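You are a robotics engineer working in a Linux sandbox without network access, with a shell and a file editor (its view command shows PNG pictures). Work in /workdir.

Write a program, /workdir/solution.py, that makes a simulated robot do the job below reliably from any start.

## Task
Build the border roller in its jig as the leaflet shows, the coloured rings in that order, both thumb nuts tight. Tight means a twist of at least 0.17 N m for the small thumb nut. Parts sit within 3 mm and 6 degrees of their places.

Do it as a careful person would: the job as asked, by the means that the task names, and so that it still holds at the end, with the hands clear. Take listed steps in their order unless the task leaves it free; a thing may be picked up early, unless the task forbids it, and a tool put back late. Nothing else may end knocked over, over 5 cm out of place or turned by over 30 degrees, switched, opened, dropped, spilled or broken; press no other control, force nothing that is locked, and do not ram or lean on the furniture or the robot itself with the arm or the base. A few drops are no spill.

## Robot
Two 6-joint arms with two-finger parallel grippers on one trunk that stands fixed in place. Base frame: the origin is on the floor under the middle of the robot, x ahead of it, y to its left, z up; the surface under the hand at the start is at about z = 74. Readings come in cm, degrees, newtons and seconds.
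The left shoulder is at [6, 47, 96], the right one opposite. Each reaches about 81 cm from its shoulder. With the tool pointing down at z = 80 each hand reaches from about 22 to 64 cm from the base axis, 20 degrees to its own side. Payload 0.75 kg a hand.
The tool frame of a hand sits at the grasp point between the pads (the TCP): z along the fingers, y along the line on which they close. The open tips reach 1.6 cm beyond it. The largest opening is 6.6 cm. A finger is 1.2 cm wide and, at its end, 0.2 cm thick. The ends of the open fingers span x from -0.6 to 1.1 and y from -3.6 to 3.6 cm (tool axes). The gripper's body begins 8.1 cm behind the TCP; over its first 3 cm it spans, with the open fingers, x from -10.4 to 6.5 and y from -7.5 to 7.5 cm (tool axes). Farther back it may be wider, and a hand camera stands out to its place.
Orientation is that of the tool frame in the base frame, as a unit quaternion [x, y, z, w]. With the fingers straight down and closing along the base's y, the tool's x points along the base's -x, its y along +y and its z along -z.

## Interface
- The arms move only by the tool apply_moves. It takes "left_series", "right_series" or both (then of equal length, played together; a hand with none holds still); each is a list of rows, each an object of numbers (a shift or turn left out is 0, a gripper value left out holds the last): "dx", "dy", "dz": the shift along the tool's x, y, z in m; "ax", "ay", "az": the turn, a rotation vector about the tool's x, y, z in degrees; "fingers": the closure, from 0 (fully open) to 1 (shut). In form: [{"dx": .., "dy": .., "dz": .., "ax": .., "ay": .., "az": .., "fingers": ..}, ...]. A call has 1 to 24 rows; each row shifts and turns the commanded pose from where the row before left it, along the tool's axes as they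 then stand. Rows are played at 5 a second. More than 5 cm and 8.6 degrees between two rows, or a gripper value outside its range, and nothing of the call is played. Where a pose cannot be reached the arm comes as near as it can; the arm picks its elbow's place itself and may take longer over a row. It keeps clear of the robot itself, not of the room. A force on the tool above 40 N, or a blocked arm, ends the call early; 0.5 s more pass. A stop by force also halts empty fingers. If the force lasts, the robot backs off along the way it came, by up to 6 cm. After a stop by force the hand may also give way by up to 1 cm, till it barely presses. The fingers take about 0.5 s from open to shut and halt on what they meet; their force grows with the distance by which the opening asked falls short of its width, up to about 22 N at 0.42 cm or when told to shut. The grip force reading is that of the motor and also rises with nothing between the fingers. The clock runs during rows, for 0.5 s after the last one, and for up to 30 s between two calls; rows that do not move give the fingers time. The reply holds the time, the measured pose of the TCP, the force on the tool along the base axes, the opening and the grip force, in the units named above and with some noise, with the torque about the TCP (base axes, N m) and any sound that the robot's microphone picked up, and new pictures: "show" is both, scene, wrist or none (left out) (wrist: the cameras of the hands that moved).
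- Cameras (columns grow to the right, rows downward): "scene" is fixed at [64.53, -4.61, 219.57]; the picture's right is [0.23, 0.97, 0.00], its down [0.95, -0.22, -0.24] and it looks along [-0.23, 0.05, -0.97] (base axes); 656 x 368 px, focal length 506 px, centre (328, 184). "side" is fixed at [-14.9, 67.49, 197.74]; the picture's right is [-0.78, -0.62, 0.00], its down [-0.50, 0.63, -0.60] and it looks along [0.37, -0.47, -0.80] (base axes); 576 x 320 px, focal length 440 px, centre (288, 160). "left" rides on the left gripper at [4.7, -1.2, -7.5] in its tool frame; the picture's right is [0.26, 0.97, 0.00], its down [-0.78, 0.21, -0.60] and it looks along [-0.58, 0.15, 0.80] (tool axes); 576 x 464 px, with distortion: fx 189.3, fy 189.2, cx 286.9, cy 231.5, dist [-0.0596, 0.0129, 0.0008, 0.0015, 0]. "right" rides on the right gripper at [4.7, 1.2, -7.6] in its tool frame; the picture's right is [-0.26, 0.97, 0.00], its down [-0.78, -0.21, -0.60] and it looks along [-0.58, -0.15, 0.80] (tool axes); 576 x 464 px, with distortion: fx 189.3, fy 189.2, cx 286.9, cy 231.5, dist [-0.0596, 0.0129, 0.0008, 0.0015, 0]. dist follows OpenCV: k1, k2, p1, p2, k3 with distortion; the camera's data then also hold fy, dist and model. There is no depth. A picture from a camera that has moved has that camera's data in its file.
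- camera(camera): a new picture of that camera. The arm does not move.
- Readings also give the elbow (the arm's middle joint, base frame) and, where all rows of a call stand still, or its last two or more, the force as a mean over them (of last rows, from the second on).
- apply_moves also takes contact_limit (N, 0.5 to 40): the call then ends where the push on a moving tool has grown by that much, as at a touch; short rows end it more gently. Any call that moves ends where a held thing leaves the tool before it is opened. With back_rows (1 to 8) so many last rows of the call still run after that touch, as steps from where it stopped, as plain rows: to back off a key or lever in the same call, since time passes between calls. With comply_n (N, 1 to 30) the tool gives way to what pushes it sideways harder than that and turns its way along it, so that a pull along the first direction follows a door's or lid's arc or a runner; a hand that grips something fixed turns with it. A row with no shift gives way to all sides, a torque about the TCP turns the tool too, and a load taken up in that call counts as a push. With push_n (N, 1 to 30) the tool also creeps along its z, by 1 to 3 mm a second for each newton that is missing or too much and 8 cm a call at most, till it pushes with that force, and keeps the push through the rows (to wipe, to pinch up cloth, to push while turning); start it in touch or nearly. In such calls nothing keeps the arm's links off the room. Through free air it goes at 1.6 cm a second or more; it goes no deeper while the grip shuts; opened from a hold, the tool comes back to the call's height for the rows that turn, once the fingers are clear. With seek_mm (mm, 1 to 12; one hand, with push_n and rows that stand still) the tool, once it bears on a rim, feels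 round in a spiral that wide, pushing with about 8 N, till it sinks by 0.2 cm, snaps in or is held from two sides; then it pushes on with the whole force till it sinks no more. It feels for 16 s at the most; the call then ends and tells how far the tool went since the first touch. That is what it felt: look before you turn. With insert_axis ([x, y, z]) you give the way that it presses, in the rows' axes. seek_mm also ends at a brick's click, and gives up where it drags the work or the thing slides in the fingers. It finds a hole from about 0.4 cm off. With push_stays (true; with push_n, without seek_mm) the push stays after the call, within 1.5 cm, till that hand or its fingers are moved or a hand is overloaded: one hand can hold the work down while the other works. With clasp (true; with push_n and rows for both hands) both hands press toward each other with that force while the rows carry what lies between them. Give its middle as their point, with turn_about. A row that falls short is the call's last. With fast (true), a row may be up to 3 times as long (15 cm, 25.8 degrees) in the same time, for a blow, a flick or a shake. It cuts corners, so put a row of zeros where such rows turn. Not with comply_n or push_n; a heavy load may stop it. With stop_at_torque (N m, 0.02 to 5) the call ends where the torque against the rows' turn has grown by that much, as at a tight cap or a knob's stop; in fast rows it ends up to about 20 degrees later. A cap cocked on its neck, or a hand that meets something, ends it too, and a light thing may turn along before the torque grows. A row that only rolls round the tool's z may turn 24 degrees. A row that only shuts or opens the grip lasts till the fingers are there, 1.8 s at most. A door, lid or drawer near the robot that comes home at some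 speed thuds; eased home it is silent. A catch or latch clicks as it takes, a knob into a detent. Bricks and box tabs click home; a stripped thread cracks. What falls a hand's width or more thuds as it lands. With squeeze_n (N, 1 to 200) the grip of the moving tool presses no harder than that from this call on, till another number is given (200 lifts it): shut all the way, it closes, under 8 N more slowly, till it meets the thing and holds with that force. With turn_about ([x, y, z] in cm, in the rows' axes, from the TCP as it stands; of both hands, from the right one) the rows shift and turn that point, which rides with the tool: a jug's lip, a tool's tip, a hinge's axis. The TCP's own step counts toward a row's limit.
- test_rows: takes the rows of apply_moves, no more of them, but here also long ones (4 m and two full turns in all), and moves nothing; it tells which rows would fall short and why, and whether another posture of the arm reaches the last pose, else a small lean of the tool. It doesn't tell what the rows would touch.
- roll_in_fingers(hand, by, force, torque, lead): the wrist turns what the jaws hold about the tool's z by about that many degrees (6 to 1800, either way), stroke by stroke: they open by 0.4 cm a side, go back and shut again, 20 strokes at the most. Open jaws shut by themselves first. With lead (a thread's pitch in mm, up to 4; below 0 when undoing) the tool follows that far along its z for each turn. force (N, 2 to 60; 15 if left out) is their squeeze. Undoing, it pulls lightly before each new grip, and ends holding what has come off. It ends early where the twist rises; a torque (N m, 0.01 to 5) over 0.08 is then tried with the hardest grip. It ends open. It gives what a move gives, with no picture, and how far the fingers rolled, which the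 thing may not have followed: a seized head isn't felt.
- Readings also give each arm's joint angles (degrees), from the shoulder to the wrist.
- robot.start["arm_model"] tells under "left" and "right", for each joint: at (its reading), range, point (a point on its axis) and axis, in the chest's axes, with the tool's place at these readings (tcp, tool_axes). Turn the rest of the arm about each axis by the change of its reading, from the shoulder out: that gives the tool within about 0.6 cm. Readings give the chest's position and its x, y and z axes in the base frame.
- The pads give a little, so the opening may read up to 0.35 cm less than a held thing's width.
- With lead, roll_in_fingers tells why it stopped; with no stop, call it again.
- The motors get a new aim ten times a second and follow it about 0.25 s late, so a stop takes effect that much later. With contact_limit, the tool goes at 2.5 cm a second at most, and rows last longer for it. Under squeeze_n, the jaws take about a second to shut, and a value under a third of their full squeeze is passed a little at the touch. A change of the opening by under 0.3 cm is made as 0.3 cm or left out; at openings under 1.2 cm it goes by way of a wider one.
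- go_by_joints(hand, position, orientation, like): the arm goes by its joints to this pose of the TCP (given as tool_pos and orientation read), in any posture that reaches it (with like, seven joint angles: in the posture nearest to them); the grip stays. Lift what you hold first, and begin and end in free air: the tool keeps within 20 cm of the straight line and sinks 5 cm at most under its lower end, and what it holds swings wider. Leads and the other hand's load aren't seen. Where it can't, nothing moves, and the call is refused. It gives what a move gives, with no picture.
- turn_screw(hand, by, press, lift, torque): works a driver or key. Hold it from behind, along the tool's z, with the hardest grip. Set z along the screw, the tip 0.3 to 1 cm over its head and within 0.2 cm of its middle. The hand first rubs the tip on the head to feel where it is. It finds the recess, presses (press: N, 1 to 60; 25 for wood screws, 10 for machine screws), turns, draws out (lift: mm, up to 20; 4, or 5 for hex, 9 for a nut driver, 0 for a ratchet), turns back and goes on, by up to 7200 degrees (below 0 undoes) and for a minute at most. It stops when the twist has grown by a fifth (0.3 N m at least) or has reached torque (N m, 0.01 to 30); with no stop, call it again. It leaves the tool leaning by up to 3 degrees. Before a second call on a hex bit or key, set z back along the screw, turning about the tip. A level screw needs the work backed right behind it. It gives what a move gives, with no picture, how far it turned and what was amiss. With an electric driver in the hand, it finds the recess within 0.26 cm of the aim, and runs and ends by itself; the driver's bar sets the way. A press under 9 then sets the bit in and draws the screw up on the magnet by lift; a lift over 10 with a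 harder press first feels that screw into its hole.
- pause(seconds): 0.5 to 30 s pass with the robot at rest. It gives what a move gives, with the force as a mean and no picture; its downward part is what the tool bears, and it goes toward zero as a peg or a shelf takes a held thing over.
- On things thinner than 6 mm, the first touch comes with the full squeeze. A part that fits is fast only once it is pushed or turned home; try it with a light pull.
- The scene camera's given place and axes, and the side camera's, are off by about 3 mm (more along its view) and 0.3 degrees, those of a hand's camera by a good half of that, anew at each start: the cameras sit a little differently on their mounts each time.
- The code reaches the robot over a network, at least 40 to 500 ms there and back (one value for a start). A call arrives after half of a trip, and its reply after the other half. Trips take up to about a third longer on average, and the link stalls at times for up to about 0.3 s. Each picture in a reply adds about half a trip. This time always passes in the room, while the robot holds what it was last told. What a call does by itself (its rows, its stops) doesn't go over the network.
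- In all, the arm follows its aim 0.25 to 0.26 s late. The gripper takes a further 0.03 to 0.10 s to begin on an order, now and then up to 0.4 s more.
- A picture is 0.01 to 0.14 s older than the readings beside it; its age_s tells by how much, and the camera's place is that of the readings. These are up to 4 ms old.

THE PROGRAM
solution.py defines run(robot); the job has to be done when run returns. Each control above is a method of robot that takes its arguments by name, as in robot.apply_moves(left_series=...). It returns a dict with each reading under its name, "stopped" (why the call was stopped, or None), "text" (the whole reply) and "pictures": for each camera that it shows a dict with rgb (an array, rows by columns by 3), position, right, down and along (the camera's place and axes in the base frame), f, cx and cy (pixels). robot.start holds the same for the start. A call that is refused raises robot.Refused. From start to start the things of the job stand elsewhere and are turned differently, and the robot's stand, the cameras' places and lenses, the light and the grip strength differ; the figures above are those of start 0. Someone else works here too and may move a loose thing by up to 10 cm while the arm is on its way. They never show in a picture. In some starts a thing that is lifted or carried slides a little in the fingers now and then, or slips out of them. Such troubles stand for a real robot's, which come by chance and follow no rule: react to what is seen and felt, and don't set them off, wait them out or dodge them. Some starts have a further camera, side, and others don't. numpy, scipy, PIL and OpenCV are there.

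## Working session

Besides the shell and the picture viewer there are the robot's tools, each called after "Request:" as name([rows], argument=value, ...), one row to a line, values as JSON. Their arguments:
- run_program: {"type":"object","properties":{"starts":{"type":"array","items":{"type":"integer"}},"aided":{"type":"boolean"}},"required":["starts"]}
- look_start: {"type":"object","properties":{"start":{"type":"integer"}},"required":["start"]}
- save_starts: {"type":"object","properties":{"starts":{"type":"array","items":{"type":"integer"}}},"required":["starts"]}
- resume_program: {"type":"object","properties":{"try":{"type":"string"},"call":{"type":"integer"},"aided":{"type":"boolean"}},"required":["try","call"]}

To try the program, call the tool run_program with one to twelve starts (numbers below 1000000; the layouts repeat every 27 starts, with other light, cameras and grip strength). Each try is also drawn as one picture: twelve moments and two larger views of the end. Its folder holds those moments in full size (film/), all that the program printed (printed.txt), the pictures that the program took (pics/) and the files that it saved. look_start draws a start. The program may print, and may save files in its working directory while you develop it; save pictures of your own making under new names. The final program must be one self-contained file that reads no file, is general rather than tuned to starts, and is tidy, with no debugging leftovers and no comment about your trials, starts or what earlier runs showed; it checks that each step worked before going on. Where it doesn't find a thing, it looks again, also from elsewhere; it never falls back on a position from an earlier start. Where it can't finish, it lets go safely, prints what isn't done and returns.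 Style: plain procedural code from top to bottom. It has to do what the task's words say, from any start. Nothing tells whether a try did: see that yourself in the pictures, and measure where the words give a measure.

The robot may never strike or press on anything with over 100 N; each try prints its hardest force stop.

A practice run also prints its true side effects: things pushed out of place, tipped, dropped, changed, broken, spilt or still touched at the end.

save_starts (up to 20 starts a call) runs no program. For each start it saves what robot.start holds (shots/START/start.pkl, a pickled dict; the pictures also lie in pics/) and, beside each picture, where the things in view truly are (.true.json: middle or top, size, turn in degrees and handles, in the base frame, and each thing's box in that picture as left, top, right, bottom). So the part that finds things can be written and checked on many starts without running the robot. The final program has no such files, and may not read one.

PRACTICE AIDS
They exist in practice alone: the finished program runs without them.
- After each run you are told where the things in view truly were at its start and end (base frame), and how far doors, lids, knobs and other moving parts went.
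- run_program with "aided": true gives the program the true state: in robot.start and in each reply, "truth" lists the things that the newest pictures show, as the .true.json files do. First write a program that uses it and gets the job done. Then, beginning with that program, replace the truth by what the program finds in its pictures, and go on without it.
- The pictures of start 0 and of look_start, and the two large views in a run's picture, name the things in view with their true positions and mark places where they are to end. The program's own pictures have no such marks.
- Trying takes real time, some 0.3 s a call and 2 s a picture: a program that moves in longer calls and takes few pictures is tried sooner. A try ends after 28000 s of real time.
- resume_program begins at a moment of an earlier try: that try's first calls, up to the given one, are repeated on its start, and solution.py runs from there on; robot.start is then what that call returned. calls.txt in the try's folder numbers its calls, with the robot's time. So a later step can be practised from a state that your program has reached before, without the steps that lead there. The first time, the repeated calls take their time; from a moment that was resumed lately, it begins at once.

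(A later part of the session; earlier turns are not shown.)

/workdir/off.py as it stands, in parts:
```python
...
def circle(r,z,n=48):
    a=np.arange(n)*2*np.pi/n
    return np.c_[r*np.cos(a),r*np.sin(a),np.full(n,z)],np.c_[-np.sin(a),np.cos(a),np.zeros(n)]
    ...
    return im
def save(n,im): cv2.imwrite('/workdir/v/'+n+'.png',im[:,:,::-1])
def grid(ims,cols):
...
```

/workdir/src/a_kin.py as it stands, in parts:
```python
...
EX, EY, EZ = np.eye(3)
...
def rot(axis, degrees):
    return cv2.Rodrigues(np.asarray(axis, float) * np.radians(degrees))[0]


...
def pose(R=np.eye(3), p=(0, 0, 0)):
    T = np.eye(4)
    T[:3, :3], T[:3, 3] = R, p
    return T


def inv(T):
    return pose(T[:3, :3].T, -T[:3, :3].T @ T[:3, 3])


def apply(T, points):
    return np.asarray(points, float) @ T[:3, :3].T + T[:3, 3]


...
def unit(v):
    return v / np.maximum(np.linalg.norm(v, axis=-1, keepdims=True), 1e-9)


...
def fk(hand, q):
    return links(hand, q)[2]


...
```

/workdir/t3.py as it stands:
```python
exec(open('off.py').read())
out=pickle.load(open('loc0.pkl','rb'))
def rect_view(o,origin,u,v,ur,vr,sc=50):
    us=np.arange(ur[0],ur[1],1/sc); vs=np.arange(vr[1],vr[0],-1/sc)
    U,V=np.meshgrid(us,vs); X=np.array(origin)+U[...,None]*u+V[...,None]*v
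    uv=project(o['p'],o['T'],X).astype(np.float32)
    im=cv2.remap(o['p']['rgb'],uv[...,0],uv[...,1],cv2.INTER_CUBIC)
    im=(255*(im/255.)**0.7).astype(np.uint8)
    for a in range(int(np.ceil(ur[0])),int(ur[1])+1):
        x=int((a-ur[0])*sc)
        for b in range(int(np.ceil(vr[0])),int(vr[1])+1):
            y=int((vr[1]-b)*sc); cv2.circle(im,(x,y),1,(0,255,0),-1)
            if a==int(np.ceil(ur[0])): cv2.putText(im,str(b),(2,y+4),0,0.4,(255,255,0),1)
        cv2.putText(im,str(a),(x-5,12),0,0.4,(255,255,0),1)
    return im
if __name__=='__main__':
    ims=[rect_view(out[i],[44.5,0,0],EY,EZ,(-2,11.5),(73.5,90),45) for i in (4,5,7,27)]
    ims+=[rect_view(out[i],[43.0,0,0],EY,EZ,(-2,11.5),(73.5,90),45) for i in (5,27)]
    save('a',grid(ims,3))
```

```bash
cd /workdir; cat > src/b_edge.py <<'EOF'

# ---------------------------------------------------------------- cameras

def camera_pose(picture):
    u, _, vt = np.linalg.svd(np.stack([picture['right'], picture['down'], picture['along']], 1))
    return pose(u @ vt, picture['position'])


def to_pixels(view, c):
    """Pixels of points given in the camera's axes."""
    z = np.maximum(c[..., 2], 0.05)
    x, y = c[..., 0] / z, c[..., 1] / z
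    k1, k2, p1, p2, k3 = view['dist']
    r = np.minimum(x * x + y * y, 9.0)
    g = 1 + r * (k1 + r * (k2 + r * k3))
    x, y = x * g + 2 * p1 * x * y + p2 * (r + 2 * x * x), y * g + p1 * (r + 2 * y * y) + 2 * p2 * x * y
    return np.stack([x * view['K'][0, 0] + view['K'][0, 2], y * view['K'][1, 1] + view['K'][1, 2]], -1)


def project(view, points):
    return to_pixels(view, apply(inv(view['T']), points))


def in_picture(view, c, margin=4):
    uv = to_pixels(view, c)
    h, w = view['rgb'].shape[:2]
    inside = (uv[..., 0] > margin) & (uv[..., 0] < w - 1 - margin) & (uv[..., 1] > margin) & (uv[..., 1] < h - 1 - margin)
    return inside & (c[..., 2] > 1) & (np.hypot(c[..., 0], c[..., 1]) < 2.2 * c[..., 2])


def make_view(picture, T):
    K = np.array([[picture['f'], 0, picture['cx']], [0, picture.get('fy', picture['f']), picture['cy']], [0, 0, 1.0]])
    rgb = np.asarray(picture['rgb'])[..., :3]
    return {'rgb': rgb, 'img': cv2.GaussianBlur(rgb.astype(np.float32), (0, 0), 0.6), 'K': K, 'T': T,
            'dist': np.array(picture.get('dist', np.zeros(5)), float), 'fingers': []}


# ---------------------------------------------------------------- shapes and their edges

def box(x, y, z, hole=False):
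    """An upright box from its ranges in x, y and z."""
    r = np.array([x, y, z], float)
    return {'round': False, 'hole': hole, 'centre': r.mean(1), 'half': (r[:, 1] - r[:, 0]) / 2}


def cylinder(radius, z, at=(0, 0), hole=False):
    return {'round': True, 'hole': hole, 'centre': np.array([at[0], at[1], (z[0] + z[1]) / 2]),
            'half': np.array([radius, radius, (z[1] - z[0]) / 2])}


def crossing(shape, start, way, grow):
    """From where to where the lines start + t * way run inside a shape that is grown by a margin."""
    o, half = start - shape['centre'], shape['half'] + grow
    way = np.where(np.abs(way) < 1e-9, 1e-9, way)
    a, b = (-half - o) / way, (half - o) / way
    t0, t1 = np.minimum(a, b), np.maximum(a, b)
    if not shape['round']:
        return t0.max(1), t1.min(1)
    A, B = (way[:, :2] ** 2).sum(1), (o[:, :2] * way[:, :2]).sum(1)
    disc = B * B - A * ((o[:, :2] ** 2).sum(1) - half[0] ** 2)
    root = np.sqrt(np.maximum(disc, 0))
    return np.maximum((-B - root) / A, t0[:, 2]), np.where(disc > 0, np.minimum((-B + root) / A, t1[:, 2]), -1e9)


def blocked(shapes, points, eye, grow):
    """Which lines of sight from points to the eye a body hides; all in the body's axes."""
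    way = eye - points
    holes = [crossing(s, points, way, 0.02) for s in shapes if s['hole']] if grow < 0 else []
    hidden = np.zeros(len(points), bool)
    for shape in shapes:
        if not shape['hole']:
            t0, t1 = crossing(shape, points, way, grow)
            t0, t1 = np.maximum(t0, 0), np.minimum(t1, 1)
            hit = t1 > t0
            for h0, h1 in holes:
                hit &= ~((h0 <= t0) & (h1 >= t1))
            hidden |= hit
    return hidden


def behind_fingers(view, c):
    """Which points, given in the camera's axes, the fingers of its hand hide."""
    hidden = np.zeros(len(c), bool)
    for planes in view['fingers']:
        slope = c @ planes[:, :3].T
        t = -planes[:, 3] / np.where(np.abs(slope) < 1e-9, 1e-9, slope)
        hidden |= np.where(slope < 0, t, 0).max(1) < np.where(slope > 0, t, 1).min(1).clip(max=1)
    return hidden


def outline(shapes, eye, spacing):
    """Points and directions along all edges of a body as an eye would meet them."""
    points, ways = [], []

    def line(a, b):
        length = np.linalg.norm(b - a)
        end = min(0.3, 0.8 * spacing / length)
        t = np.linspace(end, 1 - end, int(np.clip(length / spacing, 1, 60)))
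        points.append(a + t[:, None] * (b - a))
        ways.append(np.tile((b - a) / length, (len(t), 1)))
    for shape in shapes:
        c, h = shape['centre'], shape['half']
        if shape['round']:
            a = np.linspace(0, 2 * np.pi, int(np.clip(2 * np.pi * h[0] / spacing, 10, 90)), endpoint=False)
            for z in (-h[2], h[2]):
                points.append(c + np.c_[h[0] * np.cos(a), h[0] * np.sin(a), np.full(len(a), z)])
                ways.append(np.c_[-np.sin(a), np.cos(a), 0 * a])
            d = (eye - c)[:2]
            if not shape['hole'] and np.linalg.norm(d) > 1.05 * h[0]:
                for a in np.arctan2(d[1], d[0]) + np.array([-1, 1]) * np.arccos(h[0] / np.linalg.norm(d)):
                    rim = c + h[0] * np.array([np.cos(a), np.sin(a), 0])
                    line(rim - h[2] * EZ, rim + h[2] * EZ)
        else:
            for k in range(3):
                for a, b in ((1, 1), (1, -1), (-1, 1), (-1, -1)):
                    middle = c + np.roll([0, a, b], k) * h
                    line(middle - h * np.eye(3)[k], middle + h * np.eye(3)[k])
    return np.concatenate(points), np.concatenate(ways)


def visible_edges(view, shapes, Z, others=(), pixels=3.0):
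    """Edge points of a body at the pose Z in the camera's axes that the camera sees: points, pixels, normals."""
    eye = inv(Z)[:3, 3]
    nearest = min(np.linalg.norm(eye - s['centre']) for s in shapes)
    points, ways = outline(shapes, eye, pixels * nearest / view['K'][0, 0])
    c = apply(Z, points)
    seen = in_picture(view, c) & ~blocked(shapes, points, eye, -0.015) & ~behind_fingers(view, c)
    for other, at in others:
        back = inv(at)
        seen &= ~blocked(other, apply(back, c), back[:3, 3], -0.015)
    points, ways, c = points[seen], ways[seen], c[seen]
    uv = to_pixels(view, c)
    along = unit(to_pixels(view, c + 0.01 * ways @ Z[:3, :3].T) - uv)
    return points, uv, along[:, ::-1] * [1, -1]


def contrast_profiles(view, uv, normals, reach):
    """Strength of the colour step across each edge point, at offsets of half a pixel."""
    offsets = np.arange(-reach - 1, reach + 1.01, 0.5)
    along = normals[:, ::-1] * [1, -1]
    colour = 0
    for t in (-1, 0, 1):
        at = (uv[:, None] + offsets[None, :, None] * normals[:, None] + t * along[:, None]).astype(np.float32)
        colour = colour + cv2.remap(view['img'], at[..., 0], at[..., 1], cv2.INTER_CUBIC, borderMode=cv2.BORDER_REPLICATE) / 3
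    step = colour[:, 2:] - colour[:, :-2]
    grey = step.mean(-1, keepdims=True)
    return offsets[1:-1], np.linalg.norm(grey + 2 * (step - grey), axis=-1)


def find_edges(view, uv, normals, reach):
    """Offset of the likeliest edge along each normal, and how far it can be trusted."""
    offsets, strength = contrast_profiles(view, uv, normals, reach)
    peak = (strength[:, 1:-1] >= strength[:, :-2]) & (strength[:, 1:-1] > strength[:, 2:])
    merit = np.sqrt(strength[:, 1:-1]) * np.exp(-0.5 * (offsets[1:-1] / (0.7 * reach)) ** 2) * peak
    i, k = np.argmax(merit, 1) + 1, np.arange(len(uv))
    a, b, c = strength[k, i - 1], strength[k, i], strength[k, i + 1]
    offset = offsets[i] + 0.5 * np.clip(0.5 * (a - c) / np.minimum(a - 2 * b + c, -1e-6), -1, 1)
    gap = uv[None] - uv[:, None]
    across = np.abs(np.einsum('ijk,ik->ij', gap, normals))
    beside = np.abs(np.einsum('ijk,ik->ij', gap, normals[:, ::-1] * [1, -1]))
    crowded = ((across > 0.7) & (across < 2.8) & (beside < 2.0) & (np.abs(normals @ normals.T) > 0.8)).any(1)
    return offset, peak.any(1) * b ** 2 / (b ** 2 + 25) * np.where(crowded, 0.3, 1.0)

EOF
cat > dev.py <<'EOF'
import pickle,sys,json,glob,time
for _f in ['a_kin','b_edge']+[x for x in ['c_see'] if glob.glob(f'/workdir/src/{x}.py')]: exec(open(f'/workdir/src/{_f}.py').read())
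from scipy.optimize import least_squares
np.set_printoptions(linewidth=200,suppress=True,precision=2)
def save(n,im): cv2.imwrite('/workdir/v/'+n+'.png',im[:,:,::-1])
def grid(ims,cols):
    H=max(i.shape[0] for i in ims);W=max(i.shape[1] for i in ims)
    ims=[cv2.copyMakeBorder(i,0,H-i.shape[0],0,W-i.shape[1],0) for i in ims]
    while len(ims)%cols: ims.append(ims[0]*0)
    return np.vstack([np.hstack(ims[r:r+cols]) for r in range(0,len(ims),cols)])
def zoom(view,uvs,size=400,centre=None,half=None,label='',gamma=0.75):
    if not isinstance(uvs,list): uvs=[uvs]
    al=np.concatenate(uvs)
    if centre is None: centre=(al.min(0)+al.max(0))/2
    if half is None: half=max((al.max(0)-al.min(0)).max()/2+10,20)
    sc=size/2/half
    A=np.array([[sc,0,size/2-sc*centre[0]],[0,sc,size/2-sc*centre[1]]])
    im=cv2.warpAffine(view['rgb'],A,(size,size),flags=cv2.INTER_CUBIC)
    im=(255*(im/255.)**gamma).astype(np.uint8)
    for uv,col in zip(uvs,[(0,255,0),(255,0,255),(0,255,255),(255,255,0),(255,128,0)]*4):
        for u,v in uv@A[:,:2].T+A[:,2]:
            if abs(u)<3000 and abs(v)<3000: cv2.circle(im,(int(round(u)),int(round(v))),1,col,-1)
    cv2.putText(im,str(label),(3,13),0,0.45,(255,255,0),1)
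    return im
EOF
cat > t6.py <<'EOF'
exec(open('dev.py').read())
from scipy.spatial import ConvexHull
out=pickle.load(open('loc0.pkl','rb'))
tr,log=pickle.load(open('runs/009_start0/log.pkl','rb'))
pics=[e for e in log if e['hand'] in e['r'].get('pictures',{})]
FING=np.array([[x,y,z] for x,z,t in [(-0.3,1.75,0.4),(1.0,1.75,0.4),(3.2,-5.2,2.5),(3.2,-8,2.5),(-1.3,-8,2.5),(-1.3,-5.8,2.5)] for y in (-0.1,t)])
def view(i):
    o=out[i]; v=make_view(o['p'],o['T']); M=inv(fk(o['hand'],o['q']))@camera_pose(o['p']); w=pics[i]['r'][o['hand']+'_width']
    v['fingers']=[ConvexHull(apply(inv(M),(FING+[0,w/2,0])*[1,s,1])).equations for s in (1,-1)]
    return v
def fitdims(build,x0,T0,idx,names,posefree=0.03,label='',fixed=()):
    V=[view(i) for i in idx]; x=np.array(x0,float); n=len(x)
    full=np.r_[x,np.zeros(6+6*len(V))]
    def Zof(f,k):
        T=T0@pose(rot(f[n+3:n+6],1),f[n:n+3]); d=f[n+6+6*k:n+12+6*k]
        return inv(V[k]['T'])@T@pose(rot(d[3:],1),d[:3])
    for reach in [5,3,2,2,2]:
        D=[]
        for k,v in enumerate(V):
            sh=build(full[:n]); Z=Zof(full,k)
            P,uv,nr=visible_edges(v,sh,Z)
            off,w=find_edges(v,uv,nr,reach)
            # owner shape: relative coords
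            own=np.argmin([np.abs((np.abs(P-s['centre'])/s['half']).max(1)-1)+ (np.abs(np.hypot(*((P-s['centre'])[:,:2].T))/s['half'][0]-1) if s['round'] else np.abs(np.sort(np.abs(P-s['centre'])/s['half'],1)[:,1]-1)) for s in sh],0)
            rel=(P-np.array([s['centre'] for s in sh])[own])/np.array([s['half'] for s in sh])[own]
            D.append((own,rel,uv+off[:,None]*nr,nr,w))
        def fun(f):
            sh=build(f[:n]); C=np.array([s['centre'] for s in sh]);H=np.array([s['half'] for s in sh]); r=[]
            for k,(own,rel,t,nr,w) in enumerate(D):
                e=((to_pixels(V[k],apply(Zof(f,k),C[own]+rel*H[own]))-t)*nr).sum(1)
                r.append(np.sign(e)*np.sqrt(w*np.log1p((e/0.5)**2)))
            pr=(f[:n]-x)/0.3
            for j in fixed: pr[j]*=1000
            return np.concatenate(r+[pr,f[n:n+6]/[.3,.3,.02,1,1,3],(f[n+6:].reshape(-1,6)/([posefree]*3+[posefree*3]*3)).ravel()])
        full=least_squares(fun,full,max_nfev=15).x
    print(label,{a:round(float(b),3) for a,b in zip(names,full)},full[n:n+6])
    return [zoom(v,visible_edges(v,build(full[:n]),Zof(full,k))[1],320,label=label) for k,v in enumerate(V)]
def Tof(n,k=0):
    t=[t for t in tr if n in t['name']][k]; return pose(rot(EZ,t['yaw']),t['centre'][:2]+[74.9])
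ring=lambda x:[cylinder(x[0],(0,x[1])),box((-x[2],x[2]),(-x[2],x[2]),(0,x[1]),True)]
bush=lambda x:[cylinder(x[0],(0,x[1])),cylinder(x[2],(0,x[1]),hole=True)]
ims=[]
if __name__=='__main__':
  for n,k,idx,x in [('red',1,[16,17,2,5],[2.7,1,1.03]),('red',0,[28,29,7,8,26],[2.7,1,1.03]),('yellow',0,[19,20,21,22],[2.7,1,1.03]),('black',0,[21,22,20,19],[2.7,.8,1.03]),('green',0,[31,32,14],[2.7,1.6,1.03]),('disc',0,[34,36,37],[2.2,.8,1.03])]:
    ims+=fitdims(ring,x,Tof(n,k),idx,['r','h','a'],0.1,n,[1])[:2]
  ims+=fitdims(bush,[1.1,.8,.5],Tof('bush',0),[23,24,0,1],['r','h','a'],0.06,'bush',[1])[:1]
  ims+=fitdims(bush,[1.1,.8,.5],Tof('bush',1),[25,26,27],['r','h','a'],0.06,'bush',[1])[1:2]
  ims+=fitdims(bush,[1.17,1.4,.3],Tof('nut',0),[25,26,27,7,29],['r','h','a'],0.06,'nut',[1])[1:3]
  core=lambda x:[cylinder(x[0],(0,x[1])),box((-x[2],x[2]),(-x[2],x[2]),(x[1],x[3])),cylinder(x[4],(0,x[3]),hole=True)]
  ims+=fitdims(core,[2.2,.5,.95,8.5,.5],Tof('core'),[15,17,3,4,2,16],['r','fl','a','h','bore'],0.06,'core',[3])[:4]
  plate=lambda x:[box((-x[0],x[0]),(-x[1],x[1]),(0.8,0.8+x[2])),cylinder(x[3],(.8,.8+x[2]),(x[4],0),True),cylinder(x[5],(.8,.8+x[2]),(x[6],0),True)]
  ims+=fitdims(plate,[3.8,1.5,.6,.38,2.3,.38,-2.3],Tof('plate'),[34,33,7,8,25],['l','w','h','r1','x1','r2','x2'],0.06,'plate',[2])[:1]
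  frame=lambda x:[box((-x[0],x[0]),(x[1],x[2]),(0,x[3])),box((-x[0],x[0]),(x[2],x[4]),(0,x[5])),cylinder(x[6],(x[5],x[3])),cylinder(x[7],(x[3],x[8])),cylinder(x[7],(x[3],x[8]),(0,x[9]))]
  ims+=fitdims(frame,[1.5,-5.7,-3.5,10.8,1.5,.6,.45,.29,13.1,-4.6],pose(rot(EX,1.6),[44.5,8.15,75.05]),[3,4,5,6,7,10],['hx','p0','p1','H','end','base','rod','thr','top','stud'],0.05,'frame')[1:4]
  save('a',grid(ims,6))
EOF
time python3 t6.py
```

```text
red {'r': 2.657, 'h': 1.0, 'a': 1.045} [ 0.02 -0.04  0.    0.22 -0.34 -0.21]
red {'r': 2.636, 'h': 1.0, 'a': 1.041} [-0.   -0.03  0.    0.15  0.08 -0.19]
yellow {'r': 2.647, 'h': 1.0, 'a': 1.044} [-0.01  0.05 -0.   -0.   -0.15 -0.43]
black {'r': 2.715, 'h': 0.8, 'a': 1.058} [-0.01  0.03 -0.   -1.96 -0.51  0.03]
green {'r': 2.646, 'h': 1.6, 'a': 1.046} [ 0.01  0.03  0.   -0.77 -0.59  0.28]
disc {'r': 2.221, 'h': 0.8, 'a': 1.045} [ 0.   -0.   -0.    0.24  0.04 -0.19]
bush {'r': 1.112, 'h': 0.8, 'a': 0.517} [-0.01 -0.02  0.   -0.42 -0.24  0.  ]
bush {'r': 1.102, 'h': 0.8, 'a': 0.535} [ 0.02  0.01  0.    0.05 -1.   -0.02]
nut {'r': 1.155, 'h': 1.4, 'a': 0.319} [ 0.    0.02  0.01  0.22 -0.34  0.05]
core {'r': 2.197, 'fl': 0.424, 'a': 0.998, 'h': 8.5, 'bore': 0.448} [-0.05  0.05 -0.02  0.2   0.66 -0.14]
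plate {'l': 3.786, 'w': 1.492, 'h': 0.6, 'r1': 0.344, 'x1': 2.356, 'r2': 0.341, 'x2': -2.353} [-0.02 -0.    0.01 -0.3   0.13  0.13]
frame {'hx': 1.528, 'p0': -6.015, 'p1': -3.665, 'H': 10.582, 'end': 1.602, 'base': 0.084, 'rod': 0.509, 'thr': 0.289, 'top': 12.905, 'stud': -4.836} [ 0.05 -0.03  0.04 -0.22 -0.17  0.41]
real	0m14.980s
user	0m27.253s
sys	0m0.378s
```

View /workdir/v/a.png

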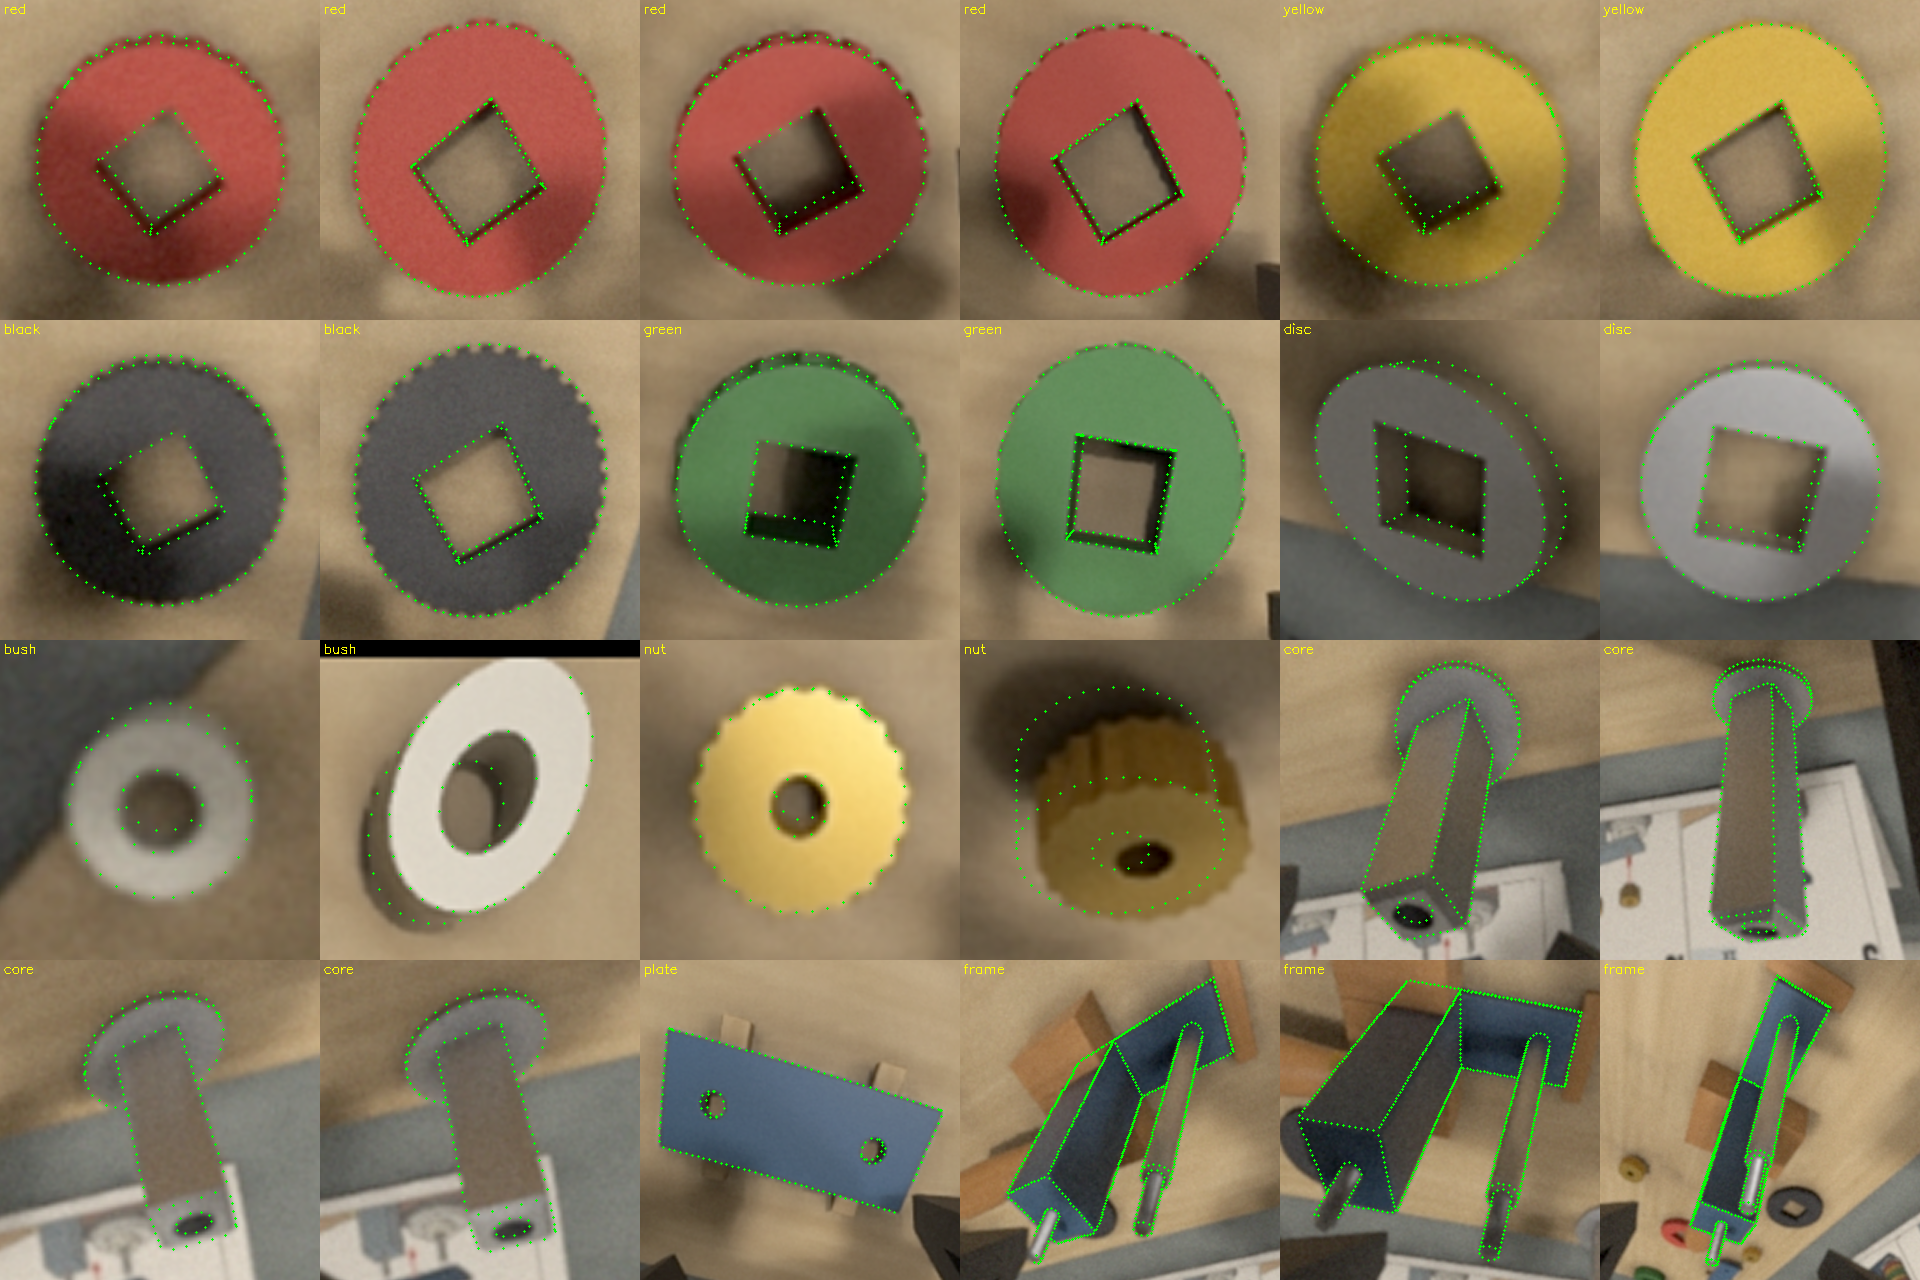

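```bash
cd /workdir; cat > t7.py <<'EOF'
exec(open('t3.py').read().split("if __name__")[0])
ims=[rect_view(out[i],[44.5,8.0,78.1],EY,-EX,(-10,4),(-6,6),42) for i in (5,6,7)]
ims+=[rect_view(out[i],[44.5,8.0,75.5],EY,-EX,(-10,4),(-6,6),42) for i in (5,6,3)]
save('a',grid(ims,3))
EOF
python3 t7.py
```

```text
(no output)
```

View /workdir/v/a.png

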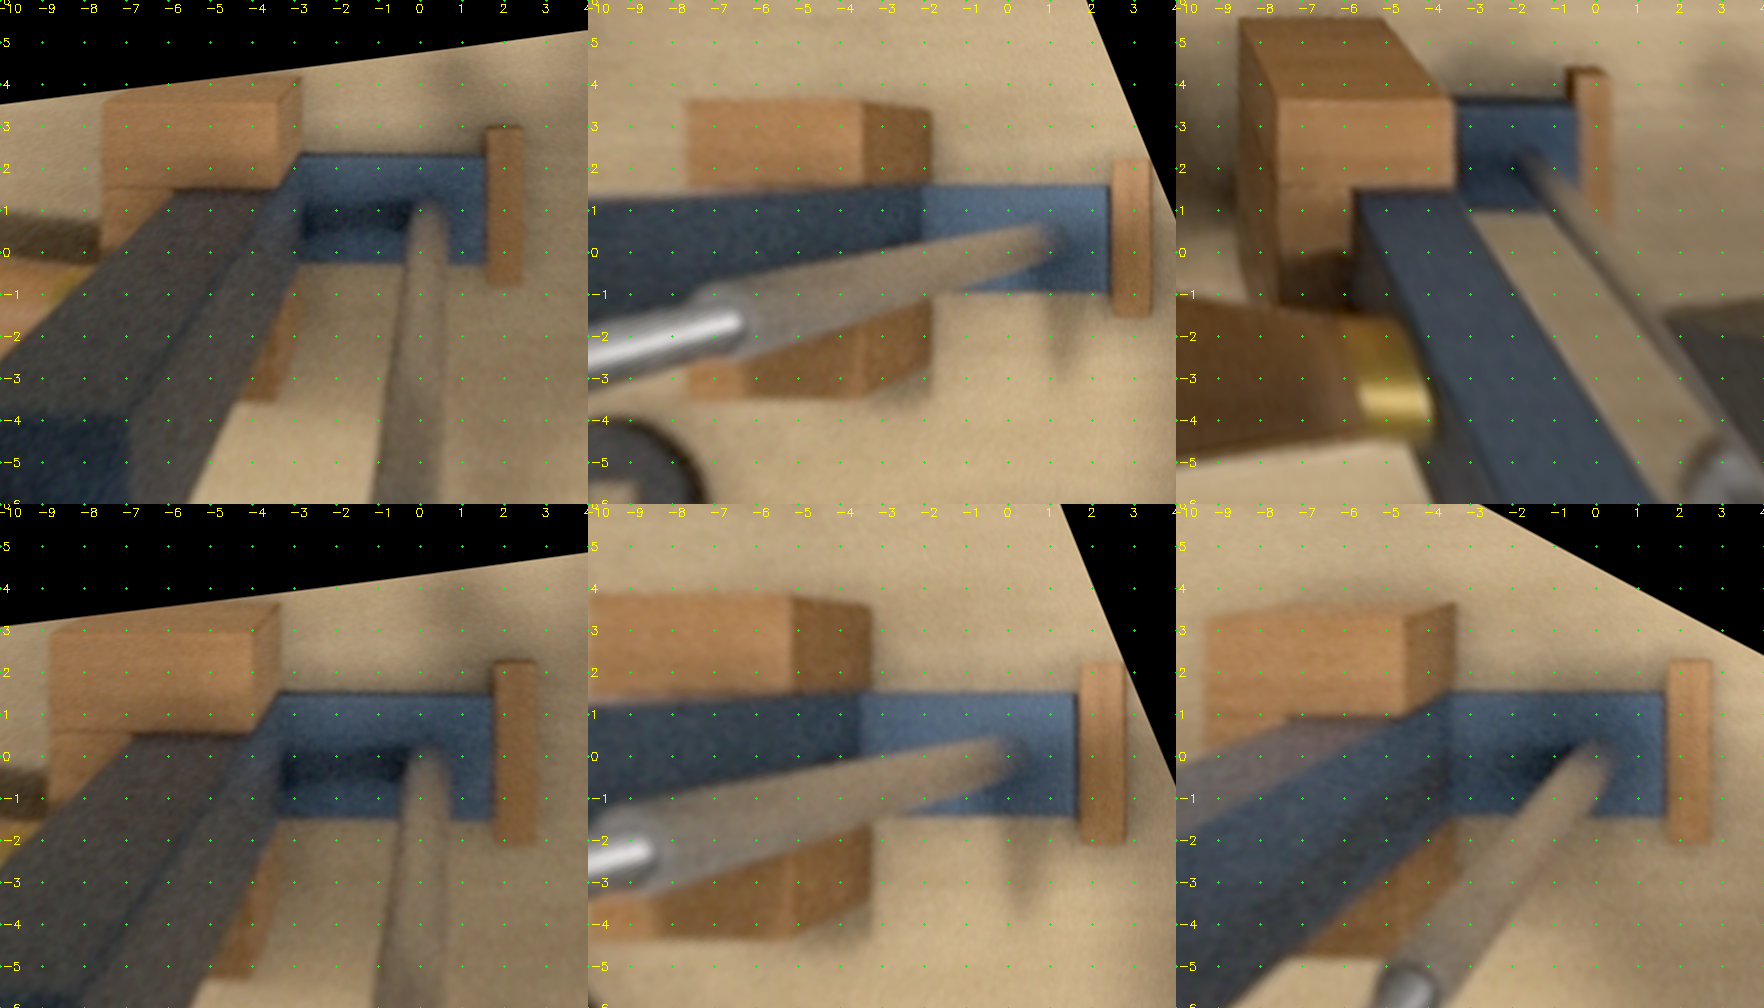

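```bash
cd /workdir; ls; ls src runs; cat src/a_kin.py
```

```text
dev.py
kin0.py
loc0.pkl
mos.py
off.py
pics
runs
shots
solution.py
src
start0
t1.py
t2.py
t3.py
t4.py
t5.py
t6.py
t7.py
v
runs:
003_start3
004_start0
005_start0
006_start1
007_start1
008_start0
009_start0

src:
a_kin.py
b_edge.py
x_survey.py
import numpy as np
import cv2
from scipy.spatial.transform import Rotation

EX, EY, EZ = np.eye(3)
SIDE = {'left': 1, 'right': -1}
UPPER_ARM = np.array([5.955, 0.0, 30.0])
FOREARM = 30.0
HAND = 19.99
JOINT_LOW = np.array([-170, -100, 24, -165, 8, -170.0])
JOINT_HIGH = np.array([170, 68, 165, 165, 122, 170.0])
S = {}


# ---------------------------------------------------------------- geometry

def rot(axis, degrees):
    return cv2.Rodrigues(np.asarray(axis, float) * np.radians(degrees))[0]


def rotvec(R):
    return np.degrees(Rotation.from_matrix(R).as_rotvec())


def pose(R=np.eye(3), p=(0, 0, 0)):
    T = np.eye(4)
    T[:3, :3], T[:3, 3] = R, p
    return T


def inv(T):
    return pose(T[:3, :3].T, -T[:3, :3].T @ T[:3, 3])


def apply(T, points):
    return np.asarray(points, float) @ T[:3, :3].T + T[:3, 3]


def shifted(T, by):
    return pose(T[:3, :3], T[:3, 3] + by)


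def unit(v):
    return v / np.maximum(np.linalg.norm(v, axis=-1, keepdims=True), 1e-9)


def wrap(angle, period=360.0):
    return (angle + period / 2) % period - period / 2


def leaning(heading, lean):
    """Tool orientation with level jaws whose fingers lean from straight down toward a heading."""
    return rot(EZ, heading) @ rot(EY, 180 - lean)


def shoulder(hand):
    return np.array([6.0, 47.0 * SIDE[hand], 96.0])


def links(hand, q):
    """Elbow, wrist and tool pose at the joint angles q."""
    s = SIDE[hand]
    R = rot(EZ, -s * q[0]) @ rot(EY, q[1])
    elbow = shoulder(hand) + R @ UPPER_ARM
    R = R @ rot(EY, q[2])
    wrist = elbow + FOREARM * R[:, 2]
    R = R @ rot(EZ, -s * q[3]) @ rot(EY, q[4]) @ rot(EZ, -s * q[5])
    return elbow, wrist, pose(R, wrist + HAND * R[:, 2])


def fk(hand, q):
    return links(hand, q)[2]


def ik(hand, T):
    """Joint angles (elbow up) for a tool pose, or None beyond the arm's length."""
    s = SIDE[hand]
    w = T[:3, 3] - HAND * T[:3, 2] - shoulder(hand)
    upper = np.linalg.norm(UPPER_ARM)
    crank = np.degrees(np.arctan2(UPPER_ARM[0], UPPER_ARM[2]))
    c = (w @ w - upper ** 2 - FOREARM ** 2) / (2 * upper * FOREARM)
    if abs(c) > 1:
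        return None
    bend = np.arccos(c)
    heading = np.degrees(np.arctan2(w[1], w[0]))
    q1 = np.degrees(np.arctan2(np.hypot(w[0], w[1]), w[2]) - np.arctan2(FOREARM * np.sin(bend), upper + FOREARM * c)) - crank
    q2 = np.degrees(bend) + crank
    M = (rot(EZ, heading) @ rot(EY, q1 + q2)).T @ T[:3, :3]
    q3, q4, q5 = np.degrees([np.arctan2(M[1, 2], M[0, 2]), np.arccos(np.clip(M[2, 2], -1, 1)), np.arctan2(M[2, 1], -M[2, 0])])
    return np.array([-s * heading, q1, q2, -s * q3, q4, -s * q5])


def read_joints(hand, reply):
    """Joint angles that fit all the readings of an arm, finer than the rounded angles alone."""
    q0 = np.delete(np.array(reply[hand + '_joint angles'], float), 2)
    R = Rotation.from_quat(reply[hand + '_orientation']).as_matrix()

    def misfit(q):
        elbow, _, T = links(hand, q)
        return np.concatenate([(q - q0) / 0.035, (T[:3, 3] - reply[hand + '_tool_pos']) / 0.007,
                               (elbow - reply[hand + '_elbow']) / 0.012, rotvec(T[:3, :3] @ R.T) / 0.07])
    r = misfit(q0)
    J = np.stack([(misfit(q0 + 0.01 * e) - r) / 0.01 for e in np.eye(6)], 1)
    return q0 - np.linalg.lstsq(J, r, rcond=None)[0]
```

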